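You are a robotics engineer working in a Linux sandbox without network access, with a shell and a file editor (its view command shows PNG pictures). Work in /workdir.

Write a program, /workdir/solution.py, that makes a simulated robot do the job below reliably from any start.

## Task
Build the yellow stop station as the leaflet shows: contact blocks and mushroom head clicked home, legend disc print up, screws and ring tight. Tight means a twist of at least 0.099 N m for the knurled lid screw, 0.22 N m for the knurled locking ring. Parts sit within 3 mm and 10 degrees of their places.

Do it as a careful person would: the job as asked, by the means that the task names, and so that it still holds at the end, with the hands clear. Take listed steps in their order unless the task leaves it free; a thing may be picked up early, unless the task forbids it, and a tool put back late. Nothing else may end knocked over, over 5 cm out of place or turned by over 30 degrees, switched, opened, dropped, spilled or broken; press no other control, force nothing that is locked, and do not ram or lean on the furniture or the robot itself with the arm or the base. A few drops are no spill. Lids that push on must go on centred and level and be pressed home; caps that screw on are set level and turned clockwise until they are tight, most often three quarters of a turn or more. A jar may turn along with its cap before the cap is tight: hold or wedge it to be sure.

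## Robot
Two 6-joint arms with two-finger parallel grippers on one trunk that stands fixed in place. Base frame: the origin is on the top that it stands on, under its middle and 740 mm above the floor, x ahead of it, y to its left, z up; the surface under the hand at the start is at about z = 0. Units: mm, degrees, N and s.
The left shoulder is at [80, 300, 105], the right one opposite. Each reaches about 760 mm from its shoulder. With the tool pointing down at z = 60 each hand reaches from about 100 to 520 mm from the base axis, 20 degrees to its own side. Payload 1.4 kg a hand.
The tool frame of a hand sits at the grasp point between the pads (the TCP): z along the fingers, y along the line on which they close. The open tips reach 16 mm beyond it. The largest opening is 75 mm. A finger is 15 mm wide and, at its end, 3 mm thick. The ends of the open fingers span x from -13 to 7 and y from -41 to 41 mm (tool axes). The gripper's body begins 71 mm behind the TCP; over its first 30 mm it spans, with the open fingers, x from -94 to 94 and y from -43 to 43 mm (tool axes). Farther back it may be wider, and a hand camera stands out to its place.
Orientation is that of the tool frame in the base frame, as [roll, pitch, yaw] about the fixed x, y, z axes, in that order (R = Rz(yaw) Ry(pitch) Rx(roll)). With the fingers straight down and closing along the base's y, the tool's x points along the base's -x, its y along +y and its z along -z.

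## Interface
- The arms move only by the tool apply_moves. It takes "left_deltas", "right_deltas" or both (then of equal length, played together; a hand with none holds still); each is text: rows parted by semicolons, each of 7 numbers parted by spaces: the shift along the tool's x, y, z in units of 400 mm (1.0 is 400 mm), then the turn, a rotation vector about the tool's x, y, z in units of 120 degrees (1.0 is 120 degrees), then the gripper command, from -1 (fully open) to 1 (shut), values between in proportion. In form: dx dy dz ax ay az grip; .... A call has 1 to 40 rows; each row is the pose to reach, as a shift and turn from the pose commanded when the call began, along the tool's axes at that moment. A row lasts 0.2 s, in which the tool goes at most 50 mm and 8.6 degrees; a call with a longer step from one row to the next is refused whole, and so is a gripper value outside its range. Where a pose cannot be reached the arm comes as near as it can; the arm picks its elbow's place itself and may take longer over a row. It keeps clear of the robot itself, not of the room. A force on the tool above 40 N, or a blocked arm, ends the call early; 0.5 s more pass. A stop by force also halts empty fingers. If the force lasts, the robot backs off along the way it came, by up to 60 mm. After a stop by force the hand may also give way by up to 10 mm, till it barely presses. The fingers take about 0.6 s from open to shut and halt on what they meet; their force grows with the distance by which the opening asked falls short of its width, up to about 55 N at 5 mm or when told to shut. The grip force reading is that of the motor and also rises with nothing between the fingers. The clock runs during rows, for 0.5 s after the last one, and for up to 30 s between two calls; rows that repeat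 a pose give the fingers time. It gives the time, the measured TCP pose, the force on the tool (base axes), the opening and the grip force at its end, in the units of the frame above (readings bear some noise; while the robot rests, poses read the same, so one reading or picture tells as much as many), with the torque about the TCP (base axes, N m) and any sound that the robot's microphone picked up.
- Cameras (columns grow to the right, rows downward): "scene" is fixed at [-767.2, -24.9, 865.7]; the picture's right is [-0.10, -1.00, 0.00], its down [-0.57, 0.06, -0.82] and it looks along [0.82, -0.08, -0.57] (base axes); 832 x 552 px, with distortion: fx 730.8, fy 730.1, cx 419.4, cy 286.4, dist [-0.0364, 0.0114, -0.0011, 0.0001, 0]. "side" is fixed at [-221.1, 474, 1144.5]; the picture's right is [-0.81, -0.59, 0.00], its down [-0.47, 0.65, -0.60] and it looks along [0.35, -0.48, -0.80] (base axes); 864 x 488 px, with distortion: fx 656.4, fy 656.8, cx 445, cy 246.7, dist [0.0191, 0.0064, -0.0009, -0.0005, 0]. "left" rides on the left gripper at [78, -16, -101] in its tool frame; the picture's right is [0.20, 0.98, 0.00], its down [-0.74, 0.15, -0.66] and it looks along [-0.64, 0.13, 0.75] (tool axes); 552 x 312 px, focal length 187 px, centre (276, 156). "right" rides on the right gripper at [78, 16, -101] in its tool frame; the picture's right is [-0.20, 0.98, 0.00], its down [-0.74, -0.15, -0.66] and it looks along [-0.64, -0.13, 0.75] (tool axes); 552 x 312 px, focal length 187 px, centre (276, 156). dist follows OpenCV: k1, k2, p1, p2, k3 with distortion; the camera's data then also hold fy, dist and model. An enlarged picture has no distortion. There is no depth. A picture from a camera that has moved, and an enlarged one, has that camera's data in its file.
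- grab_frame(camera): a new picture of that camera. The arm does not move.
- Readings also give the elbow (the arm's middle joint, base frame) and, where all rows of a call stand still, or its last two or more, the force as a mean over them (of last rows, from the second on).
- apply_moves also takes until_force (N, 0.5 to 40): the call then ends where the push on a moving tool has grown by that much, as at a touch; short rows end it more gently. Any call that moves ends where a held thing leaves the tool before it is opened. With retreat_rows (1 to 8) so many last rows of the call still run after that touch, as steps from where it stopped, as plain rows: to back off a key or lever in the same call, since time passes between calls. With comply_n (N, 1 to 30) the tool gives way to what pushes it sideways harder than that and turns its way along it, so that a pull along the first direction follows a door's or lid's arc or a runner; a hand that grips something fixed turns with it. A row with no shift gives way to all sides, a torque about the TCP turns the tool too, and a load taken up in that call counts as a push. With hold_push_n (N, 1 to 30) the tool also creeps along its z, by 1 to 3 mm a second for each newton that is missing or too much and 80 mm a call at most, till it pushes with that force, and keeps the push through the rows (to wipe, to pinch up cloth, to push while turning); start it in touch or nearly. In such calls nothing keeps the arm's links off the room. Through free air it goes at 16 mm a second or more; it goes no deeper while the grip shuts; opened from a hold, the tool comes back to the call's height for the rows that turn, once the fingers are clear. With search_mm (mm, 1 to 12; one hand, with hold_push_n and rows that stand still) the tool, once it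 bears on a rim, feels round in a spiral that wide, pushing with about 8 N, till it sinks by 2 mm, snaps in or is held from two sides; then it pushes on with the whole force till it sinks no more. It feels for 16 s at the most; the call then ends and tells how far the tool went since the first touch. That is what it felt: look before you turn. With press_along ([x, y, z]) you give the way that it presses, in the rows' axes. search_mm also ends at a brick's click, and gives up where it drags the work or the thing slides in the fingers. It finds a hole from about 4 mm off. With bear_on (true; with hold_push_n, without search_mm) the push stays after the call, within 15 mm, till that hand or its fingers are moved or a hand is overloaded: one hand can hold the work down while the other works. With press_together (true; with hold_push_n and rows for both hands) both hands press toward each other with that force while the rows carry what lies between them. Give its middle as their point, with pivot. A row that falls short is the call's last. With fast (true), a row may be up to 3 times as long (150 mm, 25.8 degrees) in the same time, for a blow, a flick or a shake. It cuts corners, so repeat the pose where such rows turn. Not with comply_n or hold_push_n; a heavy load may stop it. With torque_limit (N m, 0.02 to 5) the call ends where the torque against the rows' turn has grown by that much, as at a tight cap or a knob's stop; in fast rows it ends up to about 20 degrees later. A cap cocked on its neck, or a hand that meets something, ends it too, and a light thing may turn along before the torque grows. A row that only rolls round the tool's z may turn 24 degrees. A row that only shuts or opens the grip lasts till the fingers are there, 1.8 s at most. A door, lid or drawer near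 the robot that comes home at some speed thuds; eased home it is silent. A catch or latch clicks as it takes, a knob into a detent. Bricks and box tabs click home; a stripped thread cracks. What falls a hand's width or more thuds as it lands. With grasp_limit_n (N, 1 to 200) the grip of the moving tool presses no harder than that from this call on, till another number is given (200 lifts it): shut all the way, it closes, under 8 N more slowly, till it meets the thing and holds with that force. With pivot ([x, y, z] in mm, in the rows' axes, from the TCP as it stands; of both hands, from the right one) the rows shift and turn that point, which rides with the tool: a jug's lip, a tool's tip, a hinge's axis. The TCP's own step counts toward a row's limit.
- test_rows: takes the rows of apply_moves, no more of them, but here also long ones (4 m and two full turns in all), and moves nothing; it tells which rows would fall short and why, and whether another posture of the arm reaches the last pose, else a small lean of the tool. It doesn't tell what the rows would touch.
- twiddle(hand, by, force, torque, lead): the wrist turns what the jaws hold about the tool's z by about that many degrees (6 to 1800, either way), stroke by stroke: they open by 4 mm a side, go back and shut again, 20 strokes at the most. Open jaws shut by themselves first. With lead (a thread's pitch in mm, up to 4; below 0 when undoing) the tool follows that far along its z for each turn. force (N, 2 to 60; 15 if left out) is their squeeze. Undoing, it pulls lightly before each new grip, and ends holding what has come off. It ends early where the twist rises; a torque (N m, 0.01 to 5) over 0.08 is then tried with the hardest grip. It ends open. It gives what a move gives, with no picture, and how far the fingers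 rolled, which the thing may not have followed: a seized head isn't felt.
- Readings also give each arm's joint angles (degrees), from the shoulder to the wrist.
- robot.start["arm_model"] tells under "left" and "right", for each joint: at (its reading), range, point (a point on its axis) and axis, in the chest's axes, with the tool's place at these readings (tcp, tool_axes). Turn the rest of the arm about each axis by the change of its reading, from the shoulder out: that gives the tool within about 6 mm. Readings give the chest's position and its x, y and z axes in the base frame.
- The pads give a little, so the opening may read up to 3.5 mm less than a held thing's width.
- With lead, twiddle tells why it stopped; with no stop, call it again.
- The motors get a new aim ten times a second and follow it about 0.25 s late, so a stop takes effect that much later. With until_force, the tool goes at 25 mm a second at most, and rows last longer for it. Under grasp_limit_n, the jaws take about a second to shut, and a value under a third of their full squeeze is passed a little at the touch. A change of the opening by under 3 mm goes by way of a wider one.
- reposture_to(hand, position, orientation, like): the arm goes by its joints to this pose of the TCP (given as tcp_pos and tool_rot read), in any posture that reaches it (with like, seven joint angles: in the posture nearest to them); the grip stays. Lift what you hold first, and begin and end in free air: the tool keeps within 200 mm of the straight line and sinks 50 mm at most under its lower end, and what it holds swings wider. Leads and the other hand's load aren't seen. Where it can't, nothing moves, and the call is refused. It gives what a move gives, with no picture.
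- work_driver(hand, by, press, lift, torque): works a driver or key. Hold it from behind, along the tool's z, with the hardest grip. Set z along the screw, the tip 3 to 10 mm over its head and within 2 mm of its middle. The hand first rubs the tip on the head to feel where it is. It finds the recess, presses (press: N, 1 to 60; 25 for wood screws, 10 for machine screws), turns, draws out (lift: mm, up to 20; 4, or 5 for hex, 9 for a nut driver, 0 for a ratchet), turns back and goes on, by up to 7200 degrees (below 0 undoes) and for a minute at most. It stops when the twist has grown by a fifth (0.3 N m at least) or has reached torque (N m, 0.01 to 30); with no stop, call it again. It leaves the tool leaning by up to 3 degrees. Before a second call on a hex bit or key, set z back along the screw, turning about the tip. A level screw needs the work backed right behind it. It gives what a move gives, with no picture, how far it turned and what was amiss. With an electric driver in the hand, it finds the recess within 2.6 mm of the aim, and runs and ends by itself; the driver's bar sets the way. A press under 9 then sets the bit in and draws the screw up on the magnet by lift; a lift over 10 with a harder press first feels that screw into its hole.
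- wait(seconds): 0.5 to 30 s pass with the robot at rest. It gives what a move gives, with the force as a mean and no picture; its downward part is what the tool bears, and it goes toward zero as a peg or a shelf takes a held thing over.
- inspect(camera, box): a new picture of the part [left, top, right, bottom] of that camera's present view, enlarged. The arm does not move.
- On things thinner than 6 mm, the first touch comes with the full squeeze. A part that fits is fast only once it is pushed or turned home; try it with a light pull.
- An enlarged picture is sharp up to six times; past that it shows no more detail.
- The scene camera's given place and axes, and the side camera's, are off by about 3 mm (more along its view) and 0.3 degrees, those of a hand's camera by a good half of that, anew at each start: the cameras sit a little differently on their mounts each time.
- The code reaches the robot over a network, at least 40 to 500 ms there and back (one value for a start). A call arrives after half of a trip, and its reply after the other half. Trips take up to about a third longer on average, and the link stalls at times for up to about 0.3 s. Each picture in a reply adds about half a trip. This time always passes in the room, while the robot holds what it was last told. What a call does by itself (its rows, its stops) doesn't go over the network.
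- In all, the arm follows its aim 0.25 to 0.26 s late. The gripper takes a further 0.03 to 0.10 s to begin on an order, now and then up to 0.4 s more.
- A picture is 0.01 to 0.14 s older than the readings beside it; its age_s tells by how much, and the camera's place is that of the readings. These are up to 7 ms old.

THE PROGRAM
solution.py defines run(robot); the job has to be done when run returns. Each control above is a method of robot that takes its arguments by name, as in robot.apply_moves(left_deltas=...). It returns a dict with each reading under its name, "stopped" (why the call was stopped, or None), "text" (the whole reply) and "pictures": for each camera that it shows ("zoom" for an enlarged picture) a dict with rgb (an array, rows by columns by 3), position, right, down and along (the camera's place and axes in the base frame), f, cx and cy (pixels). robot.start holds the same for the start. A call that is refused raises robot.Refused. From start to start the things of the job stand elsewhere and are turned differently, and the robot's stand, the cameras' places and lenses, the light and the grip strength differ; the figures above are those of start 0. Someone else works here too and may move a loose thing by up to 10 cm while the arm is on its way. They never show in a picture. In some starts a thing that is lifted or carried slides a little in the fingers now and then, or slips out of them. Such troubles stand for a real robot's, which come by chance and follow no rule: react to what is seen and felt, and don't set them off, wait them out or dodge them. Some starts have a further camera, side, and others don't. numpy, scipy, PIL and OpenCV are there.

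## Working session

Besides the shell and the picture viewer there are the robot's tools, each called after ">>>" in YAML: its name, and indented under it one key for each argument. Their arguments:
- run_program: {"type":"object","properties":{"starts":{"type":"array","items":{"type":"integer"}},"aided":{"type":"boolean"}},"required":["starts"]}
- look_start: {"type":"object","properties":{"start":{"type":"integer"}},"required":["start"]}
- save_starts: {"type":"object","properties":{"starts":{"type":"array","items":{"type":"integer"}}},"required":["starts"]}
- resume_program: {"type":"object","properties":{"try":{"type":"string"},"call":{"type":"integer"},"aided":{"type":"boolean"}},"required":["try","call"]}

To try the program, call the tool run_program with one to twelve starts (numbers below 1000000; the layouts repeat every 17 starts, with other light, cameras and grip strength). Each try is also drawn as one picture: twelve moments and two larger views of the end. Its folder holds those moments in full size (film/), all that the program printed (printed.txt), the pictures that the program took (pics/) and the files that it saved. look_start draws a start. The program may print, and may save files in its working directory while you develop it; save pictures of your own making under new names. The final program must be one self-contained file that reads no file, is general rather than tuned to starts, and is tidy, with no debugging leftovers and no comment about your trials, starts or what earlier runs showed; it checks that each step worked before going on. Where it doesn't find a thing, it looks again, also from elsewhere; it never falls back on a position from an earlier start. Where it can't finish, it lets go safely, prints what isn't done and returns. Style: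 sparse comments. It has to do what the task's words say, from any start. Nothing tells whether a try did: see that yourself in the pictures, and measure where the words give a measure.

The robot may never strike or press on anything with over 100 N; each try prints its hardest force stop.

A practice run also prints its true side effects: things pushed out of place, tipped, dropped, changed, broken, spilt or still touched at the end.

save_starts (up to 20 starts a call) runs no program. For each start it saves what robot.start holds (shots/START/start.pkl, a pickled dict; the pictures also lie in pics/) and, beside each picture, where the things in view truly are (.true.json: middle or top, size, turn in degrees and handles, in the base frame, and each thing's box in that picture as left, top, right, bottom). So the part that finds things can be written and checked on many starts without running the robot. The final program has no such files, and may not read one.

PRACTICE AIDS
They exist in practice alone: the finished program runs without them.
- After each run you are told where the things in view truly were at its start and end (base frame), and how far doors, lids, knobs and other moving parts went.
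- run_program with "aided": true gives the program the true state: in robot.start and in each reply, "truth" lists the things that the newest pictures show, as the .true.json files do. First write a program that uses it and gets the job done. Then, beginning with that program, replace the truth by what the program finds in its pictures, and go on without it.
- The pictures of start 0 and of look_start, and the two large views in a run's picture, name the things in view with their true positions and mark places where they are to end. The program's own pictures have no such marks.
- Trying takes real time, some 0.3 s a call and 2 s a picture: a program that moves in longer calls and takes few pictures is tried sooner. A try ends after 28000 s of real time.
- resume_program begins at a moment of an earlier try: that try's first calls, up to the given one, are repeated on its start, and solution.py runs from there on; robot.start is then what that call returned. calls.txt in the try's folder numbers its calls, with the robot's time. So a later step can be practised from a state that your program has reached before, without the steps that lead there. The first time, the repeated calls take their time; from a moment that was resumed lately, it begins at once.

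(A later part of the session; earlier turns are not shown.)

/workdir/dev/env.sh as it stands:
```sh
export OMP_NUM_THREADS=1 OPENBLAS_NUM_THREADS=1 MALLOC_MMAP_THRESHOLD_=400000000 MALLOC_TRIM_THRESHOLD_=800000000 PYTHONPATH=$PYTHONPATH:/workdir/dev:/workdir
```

```bash
cd /workdir && ls src dev && wc -l src/*.py
```

```text
## Full program (src a..k), run() in k_job.py has #dbg scaffolding (final must restore `world = World(robot)`, `insist(world, survey)`). dev/noside file => even starts drop the side cam
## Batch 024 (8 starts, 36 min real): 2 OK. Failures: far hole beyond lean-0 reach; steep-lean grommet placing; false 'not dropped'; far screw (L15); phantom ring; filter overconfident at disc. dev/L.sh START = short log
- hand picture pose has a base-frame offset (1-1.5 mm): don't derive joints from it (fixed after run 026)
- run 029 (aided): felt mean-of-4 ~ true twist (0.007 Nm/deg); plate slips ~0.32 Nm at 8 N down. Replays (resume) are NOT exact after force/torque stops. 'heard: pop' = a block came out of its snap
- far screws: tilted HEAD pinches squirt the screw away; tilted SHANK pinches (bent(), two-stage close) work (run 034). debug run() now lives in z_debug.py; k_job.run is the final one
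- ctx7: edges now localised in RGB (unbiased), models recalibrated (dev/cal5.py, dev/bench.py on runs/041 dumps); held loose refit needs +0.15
dev:
L.sh
S.sh
__pycache__
an1.py
an2.py
an3.py
an4.py
an5.py
an6.py
an7.py
bench.py
cal.py
cal2.py
cal3.py
cal4.py
cal5.py
crop.py
ed.py
eng.py
env.sh
kin.py
lay.py
layouts.pkl
mklay.py
mon.sh
mv.py
noside
old_job.py
pic.py
resume.txt
selfd.py
shapes.py
sol.py
sol_old.py
stub.py
t1.py
t2.py
tleaf.py
tmap.py
tplan.py
tsweep.py
vlog.py
x1.py
x2.py
x20.py
x21.py
x22.py
x23.py
x24.py
x25.py
x26.py
x27.py
x28.py
x3.py
x4.py
x5.py

src:
a_geometry.py
b_shapes.py
c_vision.py
d_world.py
e_arm.py
f_kinds.py
g_planning.py
h_search.py
i_survey.py
j_handling.py
k_job.py
z_debug.py
   108 src/a_geometry.py
   145 src/b_shapes.py
   170 src/c_vision.py
   196 src/d_world.py
   215 src/e_arm.py
   130 src/f_kinds.py
   251 src/g_planning.py
   240 src/h_search.py
   176 src/i_survey.py
   177 src/j_handling.py
   294 src/k_job.py
   114 src/z_debug.py
  2216 total
```

```bash
cd /workdir && . dev/env.sh && cat dev/tplan.py && time python3 dev/tplan.py 0 6 8 9
```

```text
exec(open('/workdir/dev/sol.py').read());exec(open('/workdir/dev/stub.py').read())
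import sys
class R: pass
for s in map(int,sys.argv[1:]):
    r=R();r.start=pickle.load(open(f'/workdir/shots/{s}/start.pkl','rb'));w=World(r);populate(w,s%17);w.belief.mean[w.arms[0].stand]=[float(os.environ.get('DX',0)),float(os.environ.get('DY',0)),0];t0=time.time()
    for a in w.arms: a.joints=TUCKED+[-30 if a.name=='right' else 10,0,0,0,0,0]
    min(w.arms,key=lambda a:norm(w.station.middle-SHOULDER[a.name])).met=True
    print('== layout',s,w.station.pose[:2,3]);out=[]
    for kind,places in STEPS:
        th=min([t for t in w.things if t.kind is kind],key=lambda t:norm(t.middle-w.station.middle));places=vacant(w,places);o=kind.name[:5];pl=None
        for k in range(5):
            try:
                L=[];log=lambda *a:L.append(a);arm,g,sk,direct=choose_grasp(w,th,places);arm.met=True
                P=th.pose;arm.joints,q0=arm.joints_for(P@g.pose),arm.joints;el=arm.joints[2];th.put(inv(arm.pose)@P,np.eye(6),arm);arm.load=th;arm.gap=g.width;arm.chances=3*direct
                pl,M=choose_place(w,arm,places) if direct else (None,None)
                if not pl: M=choose_stopover(w,arm,places)
            except Trouble as e: o+=' FAIL@'+str(th.pose[:2,3])+str(e);arm.load=None;break
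            finally: arm.load=None;arm.joints=q0
            o+=' %s%s/%s%s'%(arm.name[0],L[0][4][6:],L[0][6][5:],('e%.0f'%el if el<45 else '')+('*' if g.cost>=ROUGH else '')+(str(sk) if any(sk) else '')+('>%s'%L[1][2] if pl else ''))
            if pl: break
            th.put(shift(z=-kind.bottom(M))@M,np.eye(6))
        if kind in THREADS and pl:
            th.put(w.station.pose@pl.pose,np.eye(6));L=[];log=lambda *a:L.append(a)
            try: tl,en=widest_stroke(w,w.nearest_arm,th,pl,THREADS[kind]);o+=' st%d/%d'%(3*len(tl),leaning(tl[0]))
            except Trouble as e: o+=' NOSTROKE'
        join(w,th,pl or places[0]);out.append(o)
    print('  ',' | '.join(out),'%.0fs'%(time.time()-t0))
== layout 0 [ 303. -132.]
   red b r4.1/12>4.0 | green r3.6/12>3.4 | red b r4.4/12>4.0 | gromm r3.7/12>3.4 | gromm r11.1/-25 r3.7/12>3.6 | lid r3.2/12>3.2 | screw r24.0/-25(25, 0) r5.3/-35>4.0 st246/0 | screw r12.0/12 r5.4/-35>4.0 st249/0 | legen r3.7/22>3.6 | ring r3.8/12>3.4 st249/0 | mushr r3.2/12>3.2 37s
== layout 6 [ 282. -148.]
   red b r14.4/-35 r4.3/12>4.1 | green l13.6/46 r3.7/12>3.5 | red b r4.4/12>4.0 | gromm r3.3/12>3.3 | gromm l9.8/40 r3.5/12>3.4 | lid r3.0/12>2.9 | screw r11.9/22 r5.2/-35>3.8 st246/0 | screw r24.8/32e41(25, 0) r5.4/-35>3.8 st249/0 | legen r3.1/12>3.1 | ring r3.5/12>3.2 st249/0 | mushr r3.0/12>2.9 59s
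== layout 8 [282.  74.]
   red b l4.6/12>4.5 | green l3.9/12>3.9 | red b l4.6/12>4.5 | gromm l4.0/12>3.8 | gromm l4.0/12>4.0 | lid r6.9/12>4.8 | screw r8.3/-35>5.3 st243/0 | screw r11.6/12 r6.7/-35>5.3 st246/0 | legen r5.0/22>4.9 | ring r5.6/12>5.2 st246/0 | mushr l3.4/12>3.4 19s
== layout 9 [305.  83.]
   red b l4.6/12>4.5 | green l4.0/12>3.9 | red b l11.0/-12 l4.6/12>4.5 | gromm l4.3/12>3.8 | gromm l4.8/0>4.7 | lid l6.8/32>6.1 | screw l12.4/0 l5.7/-35>4.3 st243/0 | screw l13.0/22 l6.7/-35>4.3 st249/0 | legen l6.8/32>6.1 | ring l4.6/12>3.7 st246/0 | mushr l3.6/12>3.5 43s
real	2m39.928s
user	2m28.252s
sys	0m0.368s
```

```bash
cd /workdir && cat src/a_geometry.py src/b_shapes.py src/f_kinds.py
```

```text
"""Assembles the stop station: contact blocks, grommets, lid, screws, legend disc, ring and mushroom head.

Parts are located by fitting their outlines to pictures. Every fit also refines one Kalman filter that holds the
parts' poses together with the errors of the arms and cameras. Units are mm, degrees and N.
"""
import collections
import contextlib
import functools
import itertools
import re

import cv2
import numpy as np
from scipy.spatial import ConvexHull
from scipy.spatial.transform import Rotation

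# ---------------------------------------------------------------------------------------------- geometry

inv, norm = np.linalg.inv, np.linalg.norm


def turn(axis, degrees):
    a, i = np.radians(degrees), "xyz".index(axis)
    j, k = (i + 1) % 3, (i + 2) % 3
    M = np.zeros(np.shape(a) + (4, 4))
    M[..., i, i] = M[..., 3, 3] = 1
    M[..., j, j] = M[..., k, k] = np.cos(a)
    M[..., k, j], M[..., j, k] = np.sin(a), -np.sin(a)
    return M


def shift(x=0.0, y=0.0, z=0.0):
    M = np.tile(np.eye(4), np.broadcast(x, y, z).shape + (1, 1))
    M[..., 0, 3], M[..., 1, 3], M[..., 2, 3] = x, y, z
    return M


def frame(axes, origin):
    return np.r_[np.c_[axes, origin], [[0, 0, 0, 1]]]


def twist(x):
    return frame(Rotation.from_rotvec(x[3:], degrees=True).as_matrix(), x[:3])


def untwist(M):
    return np.r_[M[:3, 3], Rotation.from_matrix(M[:3, :3]).as_rotvec(degrees=True)]


def adjoint(M):
    A = np.kron(np.eye(2), M[:3, :3])
    A[:3, 3:] = np.radians(np.cross(M[:3, 3], M[:3, :3].T).T)
    return A


def move(M, points):
    return np.asarray(points) @ np.swapaxes(M[..., :3, :3], -1, -2) + M[..., None, :3, 3]


def blend(a, b, share):
    return a @ twist(share * untwist(inv(a) @ b))


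def spread(pose, across, up, tilt, yaw):
    """Covariance, in a pose's own axes, of errors that are given about the vertical."""
    R = np.kron(np.eye(2), pose[:3, :3])
    return R.T @ np.diag(np.square([across, across, up, tilt, tilt, yaw])) @ R


SHOULDER = {"left": np.array([60.0, 300, 105]), "right": np.array([60.0, -300, 105])}
LOWEST, HIGHEST = np.array([-148.0, -88, 2, -88, 2, -118]), np.array([148.0, 118, 175, 88, 178, 118])
JOINT_AXES = np.array([[0, 0, 1], [0, 1, 0], [0, 1, 0], [0, 1, 0], [0, 0, -1], [1, 0, 0]])
FLANGE = turn("y", 90) @ shift(44, 0, 166.2)


def links(side, q):
    """The frames of the six joints and of the tool."""
    q = np.moveaxis(q, -1, 0)
    steps = [shift(*SHOULDER[side]) @ turn("z", q[0]), shift(20) @ turn("y", q[1]),
             shift(z=264) @ turn("y", q[2] - 90), shift(245, 0, 60) @ turn("y", q[3]),
             shift(74) @ turn("z", 90 - q[4]), turn("x", q[5]), FLANGE]
    return np.stack(list(itertools.accumulate(steps, np.matmul)), -3)


def forward(side, q):
    return links(side, q)[..., 6, :, :]


def inverse(side, pose):
    """Joint angles for tool poses; nan where they are out of reach."""
    wrist = pose @ inv(FLANGE)
    x, y, z = np.moveaxis(wrist[..., :3, 3] - SHOULDER[side], -1, 0)
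    swing = np.degrees(np.arctan2(y, x))
    L = turn("z", -swing) @ wrist
    aside = np.degrees(np.arcsin(np.clip(L[..., 1, 0], -1, 1)))
    pitch = (np.degrees(np.arctan2(-L[..., 2, 0], L[..., 0, 0])) + 90) % 360 - 90
    roll = np.degrees(np.arctan2(-L[..., 1, 2], L[..., 1, 1]))
    out, up = np.hypot(x, y) - 20 - 74 * np.cos(np.radians(pitch)), z + 74 * np.sin(np.radians(pitch))
    span, fore = np.hypot(out, up), np.hypot(245, 60)
    with np.errstate(invalid="ignore"):
        shoulder = np.degrees(np.arctan2(out, up) - np.arccos((span**2 + 264**2 - fore**2) / (2 * span * 264)))
        elbow = 180 - np.degrees(np.arccos((264**2 + fore**2 - span**2) / (2 * 264 * fore)) - np.arctan2(60, 245))
    return np.stack([swing, shoulder, elbow, pitch + 90 - shoulder - elbow, 90 - aside, roll], -1)


def jacobian(side, q, pose):
    """How a frame carried by the tool shifts and turns, in its own axes, per degree of each joint."""
    return np.stack([adjoint(inv(pose) @ F)[:, 3:] @ a for F, a in zip(links(side, q), JOINT_AXES)], 1)
# ---------------------------------------------------------------------------------------------- shapes

COLOURS = dict(table=(120, 138, 155), black=(20, 20, 20), white=(165, 160, 150), steel=(125, 121, 118),
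               red=(160, 28, 28), green=(20, 95, 50), yellow=(200, 135, 2), brass=(130, 90, 15), rubber=(66, 66, 67),
               lemon=(170, 150, 10), finger=(45, 45, 45), grey=(95, 95, 98), hole=(25, 18, 8), shade=(70, 68, 64),
               unknown=(0, 0, 0))
MATERIAL = {name: i for i, name in enumerate(COLOURS)}


class Solid:
    """The convex hull of some points. weight and crease tell how far its outline and its folds can be trusted."""

    def __init__(self, points, material, weight=1.0, crease=0.0):
        self.points = np.array(points, float).reshape(-1, 3)
        self.material, self.weight, self.crease = material, weight, crease
        hull = ConvexHull(self.points)
        planes, face = np.unique(hull.equations.round(5) + 0.0, axis=0, return_inverse=True)
        self.normals, self.offsets, face = planes[:, :3], -planes[:, 3], face.ravel()
        edges = np.concatenate([np.c_[hull.simplices[:, k - 1], hull.simplices[:, k - 2], face,
                                      face[hull.neighbors[:, k]]] for k in range(3)])
        self.edges = edges[edges[:, 2] < edges[:, 3]]

    def moved(self, pose, weight=1.0):
        return Solid(move(pose, self.points), self.material, self.weight * weight, self.crease)


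def outline_at(z, x0, x1, y0, y1, cut=0.0):
    corners = itertools.product(((x0, 1), (x1, -1)), ((y0, 1), (y1, -1)))
    return [p for (x, i), (y, j) in corners for p in ((x + i * cut, y, z), (x, y + j * cut, z))]


def box(x0, x1, y0, y1, z0, z1, material, cut=0.0, **trust):
    return Solid([outline_at(z, x0, x1, y0, y1, cut) for z in (z0, z1)], material, **trust)


def lathe(profile, material, at=np.eye(4), sides=24, **trust):
    a, grow = np.arange(sides) * 2 * np.pi / sides, 1 + (np.pi / sides)**2 / 3
    rings = [np.c_[grow * r * np.cos(a), grow * r * np.sin(a), np.full(sides, z)] for r, z in profile]
    return Solid(move(at, rings), material, **trust)


def cylinder(radius, z0, z1, material, at=np.eye(4), sides=24, **trust):
    return lathe([(radius, z0), (radius, z1)], material, at, sides, **trust)


class Model:
    def __init__(self, solids):
        self.solids = solids
        first = np.cumsum([(0, 0)] + [(len(s.points), len(s.normals)) for s in solids], 0)
        self.points, self.firsts = np.concatenate([s.points for s in solids]), first[1:-1, 0]
        self.normals = np.concatenate([s.normals for s in solids])
        self.offsets = np.concatenate([s.offsets for s in solids])
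        self.edges = np.concatenate([s.edges + k.repeat(2) for s, k in zip(solids, first)])
        self.owner = np.repeat(np.arange(len(solids)), [len(s.edges) for s in solids])
        self.centres = np.array([s.points.mean(0) for s in solids])
        self.radii = np.array([norm(s.points - c, axis=1).max() for s, c in zip(solids, self.centres)])
        self.material = np.array([MATERIAL[s.material] for s in solids])
        self.weight, self.crease = np.array([(s.weight, s.crease) for s in solids]).T
        self.sharp = np.repeat(self.weight > 0, [len(s.points) for s in solids])
        self.middle = (self.points[self.sharp].min(0) + self.points[self.sharp].max(0)) / 2
        self.size = norm(self.points - self.middle, axis=1).max()

    def cast(self, pose, rays):
        """Depth, solid and face normal that each camera ray meets first."""
        eye, ways = inv(pose)[:3, 3], np.asarray(rays) @ pose[:3, :3]
        depth, solid, normal = np.full(len(rays), np.inf), np.full(len(rays), -1), np.zeros((len(rays), 3))
        centres = self.centres - eye
        near = (centres**2).sum(1) - (ways @ centres.T)**2 / (ways**2).sum(1)[:, None] < self.radii**2
        for i in np.flatnonzero(near.any(0)):
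            s, k = self.solids[i], np.flatnonzero(near[:, i])
            slope = ways[k] @ s.normals.T
            t = (s.offsets - s.normals @ eye) / np.where(slope == 0, 1e-12, slope)
            entries = np.where(slope < 0, t, -np.inf)
            entry = entries.max(1)
            hit = (entry > 0) & (entry < np.where(slope >= 0, t, np.inf).min(1)) & (entry < depth[k] - 1e-4)
            depth[k[hit]], solid[k[hit]], normal[k[hit]] = entry[hit], i, s.normals[entries.argmax(1)[hit]]
        return depth, solid, normal


def base_solids():
    solids = [box(-70, 70, -60, 60, 0, 10, "steel", 6, weight=0), box(-36, 36, -35, 35, 10, 13.2, "black", weight=0)]
    ribs = [((-26.3, 26.3, 17.2, 20.25), (-27.2, 27.2, 18.5, 21.15)),
            ((23.15, 26.3, -20.25, 20.25), (24.45, 27.2, -21.15, 21.15)),
            ((6.15, 10.85, -19.2, 19.2), (7.45, 9.55, -18.2, 18.2))]
    for foot, top in ribs:
        solids += [box(*foot, 13.2, 18.8, "shade", weight=0.3),
                   Solid([outline_at(18.8, *foot), outline_at(20, *top)], "white")]
    solids += [box(-37, 37, 33.2, 36, 10, 42, "black"), box(34.2, 37, -8.3, 8.3, 10, 24, "black")]
    for s in (1, -1):
        solids += [box(34.2, 37, s * 8.3, s * 33.2, 10, 42, "black"),
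                   lathe([(5.1, 13), (5.1, 46.5), (4.2, 47.3)], "black", shift(28, s * 27), 12)]
    return solids + [s.moved(turn("z", 180)) for s in solids[2:]]


def block_solids(colour):
    body = [outline_at(z, b - 5.97, 5.97 - b, b - 16.92, 16.92 - b) for z, b in ((0, 0), (38.2, 0), (39.7, 1.2))]
    return [Solid(body, colour), box(-2.55, 2.55, -4, 4, 39.7, 43, "white")] + [
        cylinder(2.9, 39.7, 40.2, "steel", shift(y=y), 12) for y in (11.5, -11.5)]


def grommet_solids():
    boss = shift(z=9.8) @ turn("y", 90)
    half = [box(1.9, 4.9, -10.5, 10.5, 0, 18.8, "rubber", crease=0.4),
            lathe([(6, 4.9), (6, 6.75), (5.6, 7.55)], "rubber", boss, 16), cylinder(2.8, 6.5, 7.56, "black", boss, 12)]
    return [box(-1.9, 1.9, -7.7, 7.7, 1.9, 18.8, "rubber", crease=0.4)] + half + [s.moved(turn("z", 180)) for s in half]


def lid_solids():
    return [box(-36.85, 36.85, -35.85, 35.85, 0, 34.2, "yellow", 1.65),
            lathe([(10.1, 34.2), (10.1, 47.3), (9.2, 48.7)], "black"),
            lathe([(5, 48.7), (5, 58.5), (4.1, 59.5)], "white", sides=16)] + [
        cylinder(2, 33, 34.21, "hole", shift(s * 28, s * 27), 12, weight=1.2) for s in (1, -1)]


def screw_solids():
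    return [cylinder(7.75, 0, 13.8, "brass"), cylinder(1.76, -33.6, 0, "brass", sides=12)]


def disc_solids():
    return [cylinder(28.35, 0, 1.9, "lemon", sides=40), cylinder(11.3, 1, 1.91, "unknown", sides=32, weight=0.5)]


def ring_solids():
    return [cylinder(15.75, 0, 10, "table", sides=32, crease=0.3), cylinder(15.75, 10, 10.05, "steel", sides=32),
            cylinder(11.4, 9, 10.06, "unknown", sides=32, weight=0.25)]


def head_solids():
    return [lathe([(18.7, 10.1), (19.05, 10.9), (19.05, 18), (15, 21.5)], "red", sides=32),
            cylinder(11.2, 0, 10.1, "red")]


def holder_solids():
    return [box(-80, 80, -20, 20, 0, 18, "grey", 4, crease=0.5)] + [
        cylinder(2.6, 17, 18.01, "black", shift(x), 12) for x in (-65, -25)]


@functools.lru_cache(8)
def finger_model(gap):
    sections = [[(6, 0, 12.3), (6.1, 2.75, 12.3), (-6.1, 1.5, 12.3), (-6.1, 0, 12.3)],
                [(6, 0.65, -13.6), (5.95, 7.4, -13.6), (-28, 3.6, -13.6), (-28, 0.6, -13.6)],
                [(6, 3.7, -55), (6.5, 24.2, -55), (-73, 11, -55), (-73, 5, -55)]]
    sections = np.array(sections) + [0, gap / 2, 0]
    fingers = [Solid(sections[k:k + 2] * [1, s, 1], "finger") for k in (0, 1) for s in (1, -1)]
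    return Model(fingers + [box(-94, 10, -62, 62, -95, -55, "finger", weight=0)])
# ---------------------------------------------------------------------------------------------- kinds of things

TIP = 14.1  # how far the fingertips reach beyond the tool point
PADS = shift(z=TIP - 3)
Body = collections.namedtuple("Body", "pose half corner ball")
# skew: how far the closing jaws can turn the part. give: how far the fingertips may stay short of the pose.
Grasp = collections.namedtuple("Grasp", "pose width cost skew give", defaults=(0, 0, 0))
Sign = collections.namedtuple("Sign", "colour material height radius")  # the patch that gives a thing away
LEAFLET_BOARD = shift(y=-96) @ turn("x", -30)
PEG = shift(45)  # where on the holder the disc lies
LEANS = (-35, -25, -12, 0, 12, 22, 32, 40, 46, 50)
ROUGH = 4.0  # the cost of a grasp that only serves to fetch or turn a part


def slab(x0, x1, y0, y1, z0, z1, corner=0.0, at=np.eye(4)):
    low, high = np.array([x0, y0, z0]), np.array([x1, y1, z1])
    return Body(at @ shift(*(low + high) / 2), (high - low) / 2, corner, 0)


def post(radius, z0, z1, at=np.eye(4)):
    return slab(-radius, radius, -radius, radius, z0, z1, radius, at)


def carried(bodies, pose):
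    return [body._replace(pose=pose @ body.pose) for body in bodies]


def pinch(height, azimuth, lean):
    """A tool pose with the pads over the origin and their lowest corner at a height."""
    drop = 3 * np.cos(np.radians(lean)) + 6 * abs(np.sin(np.radians(lean)))
    return shift(z=height + drop) @ turn("z", azimuth) @ turn("y", 180 - lean) @ inv(PADS)


def pinches(width, height, azimuths=(0,), rest=np.eye(4), leans=LEANS, **terms):
    return [Grasp(inv(rest) @ pinch(height, azimuth, lean), width, **terms) for azimuth in azimuths for lean in leans]


def rough(width, height, azimuths, rest=np.eye(4)):
    return pinches(width, height, azimuths, rest, (-40,) + LEANS, cost=ROUGH, skew=15, give=5)


def tipped(axis, degrees, centre, height):
    """A part turned about a point of its own axis, which then stands at a height over the origin."""
    return shift(z=height) @ turn(axis, degrees) @ shift(z=-centre)


class Kind:
    """fold: in how many turns about z it looks the same. rests: the ways in which it can lie, the usual one first.
    least: the share of its outline that a picture has to show."""

    def __init__(self, name, solids, bodies, sign=None, fold=1, grasps=(), rests=(np.eye(4),), least=0.58):
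        self.name, self.model, self.bodies, self.grasps, self.rests = name, Model(solids), bodies, grasps, rests
        self.sign, self.least = sign, least
        self.turns, self.round = turn("z", np.arange(fold) * 360 / fold), fold > 2
        balls = []
        for pose, half, corner, _ in bodies if grasps else []:
            grid = np.array(list(itertools.product(*(np.linspace(-h, h, 2 + int(h / 8)) for h in half))))
            grid[:, :2] *= np.minimum(1, (corner or 1e3) / (norm(grid[:, :2], axis=1, keepdims=True) + 1e-9))
            balls += list(move(pose, grid))
        self.balls = np.array(balls)

    def bottom(self, pose):
        return move(pose, self.model.points)[..., 2].min(-1)

    def yaws(self, rest, step):
        return turn("z", np.arange(0, 360 / len(self.turns) if abs(rest[2, 2]) > 0.99 else 360, step))

    def tumbles(self, floor):
        """Poses at all slants with the lowest point at a height."""
        poses = [turn("y", slant) @ turn("z", roll) for slant in np.arange(0, 181, 22.5)
                 for roll in range(0, 180 if slant % 180 and not self.round else 1, 30)]
        return [shift(z=floor - self.bottom(pose)) @ pose for pose in poses]


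def block_kind(colour):
    flat, edgewise = tipped("y", 90, 20, 5.8), tipped("x", 90, 20, 16.8)
    grasps = pinches(33.6, 28) + pinches(33.6, 31, cost=0.4) + rough(11.6, 24, (90,))
    grasps += rough(33.6, 0.5, (0, 180), flat) + rough(11.6, 11, (90, 270), edgewise)
    return Kind(colour + " block", block_solids(colour), [slab(-6, 6, -17, 17, 0, 40), slab(-3, 3, -4, 4, 40, 43.5)],
                Sign(colour, colour, 22, 14), 2, grasps, (np.eye(4), flat, edgewise))


def grommet_kind():
    flat, edgewise, inverted = tipped("y", 90, 9.6, 7.55), tipped("x", 90, 9.6, 10.5), tipped("y", 180, 9.6, 9.2)
    grasps = pinches(21, 10, skew=15) + rough(15, 4, (90,)) + rough(21, 1, (0, 180), flat)
    grasps += rough(15, 4, (90, 270), edgewise) + rough(21, 3, (0,), inverted) + rough(15, 3, (90,), inverted)
    return Kind("grommet", grommet_solids(), [slab(-7.5, 7.5, -10.5, 10.5, 0, 19)], Sign("drab", "rubber", 10, 9), 2,
                grasps, (np.eye(4), flat, edgewise, inverted))


def screw_kind():
    flat, inverted = tipped("y", 90, 6.8, 7.7), tipped("y", 180, 6.8, 6.85)
    grasps = pinches(15.4, 1, (0, 180), flat, skew=25, give=2.5) + rough(15.4, 1, (0,), inverted)
    grasps += pinches(3.4, 0, (0, 180), shift(28) @ flat, cost=ROUGH, skew=65, give=6.5)
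    return Kind("screw", screw_solids(), [post(7.7, 0, 13.7), post(1.7, -33.6, 0)], Sign("yellow", "brass", 8, 8), 24,
                grasps, (flat, inverted))


def ring_kind():
    rim = tipped("y", 90, 5, 15.65)
    grasps = pinches(31.3, 0.5) + rough(31.3, 9, (0, 180), rim) + rough(10, 20, (90, 270), rim)
    return Kind("ring", ring_solids(), [post(15.7, 0, 10)], Sign("grey", "steel", 10, 15), 24, grasps, (np.eye(4), rim), 0.45)


def head_kind():
    rim, inverted = tipped("y", 90, 14.5, 19.1), tipped("y", 180, 14.5, 7)
    grasps = pinches(38.2, 8) + rough(38.2, 12, (0, 180), rim) + rough(38.2, 0.5, (0,), inverted)
    return Kind("mushroom head", head_solids(), [post(11.2, 0, 10.2), post(19.1, 10.2, 21.5)], Sign("red", "red", 17, 17),
                24, grasps, (np.eye(4), rim, inverted))


def base_kind():
    half = [slab(-37, 37, 33.2, 36, 10, 42), slab(34.2, 37, -36, 36, 10, 42)]
    half += [post(5.3, 10, 47.5, shift(28, y)) for y in (27, -27)]
    return Kind("base", base_solids(), [slab(-70, 70, -60, 60, 0, 10)] + half + carried(half, turn("z", 180)),
                Sign("dark", "black", 30, 36), 2, least=0.5)


def leaflet_kind():
    bodies = [slab(-213, 213, -3, back, -100, up, at=LEAFLET_BOARD) for back, up in ((8, 306), (85, 250), (170, 175))]
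    return Kind("leaflet", [box(-210, 210, 0, 3, 0, 303, "white").moved(LEAFLET_BOARD)], bodies)


RED_BLOCK, GREEN_BLOCK, GROMMET, SCREW = block_kind("red"), block_kind("green"), grommet_kind(), screw_kind()
RING, HEAD, BASE, LEAFLET = ring_kind(), head_kind(), base_kind(), leaflet_kind()
LID = Kind("lid", lid_solids(), [slab(-37, 37, -36, 36, 0, 34), post(10.3, 34, 48.3), post(5, 48.3, 59.5)],
           Sign("yellow", "yellow", 25, 36), 2, pinches(20.6, 36.5, range(0, 180, 15)))
DISC = Kind("legend disc", disc_solids(), [post(28.3, 0, 2)], Sign("yellow", "lemon", 31, 25), 24,
            pinches(56.6, -3.5) + pinches(56.6, -0.5, cost=2, leans=(0, 12)), (shift(z=30), np.eye(4)))
HOLDER = Kind("holder", holder_solids(), [slab(-80, 80, -20, 20, 0, 18), post(16, 18, 35, PEG)], least=0.45)
```

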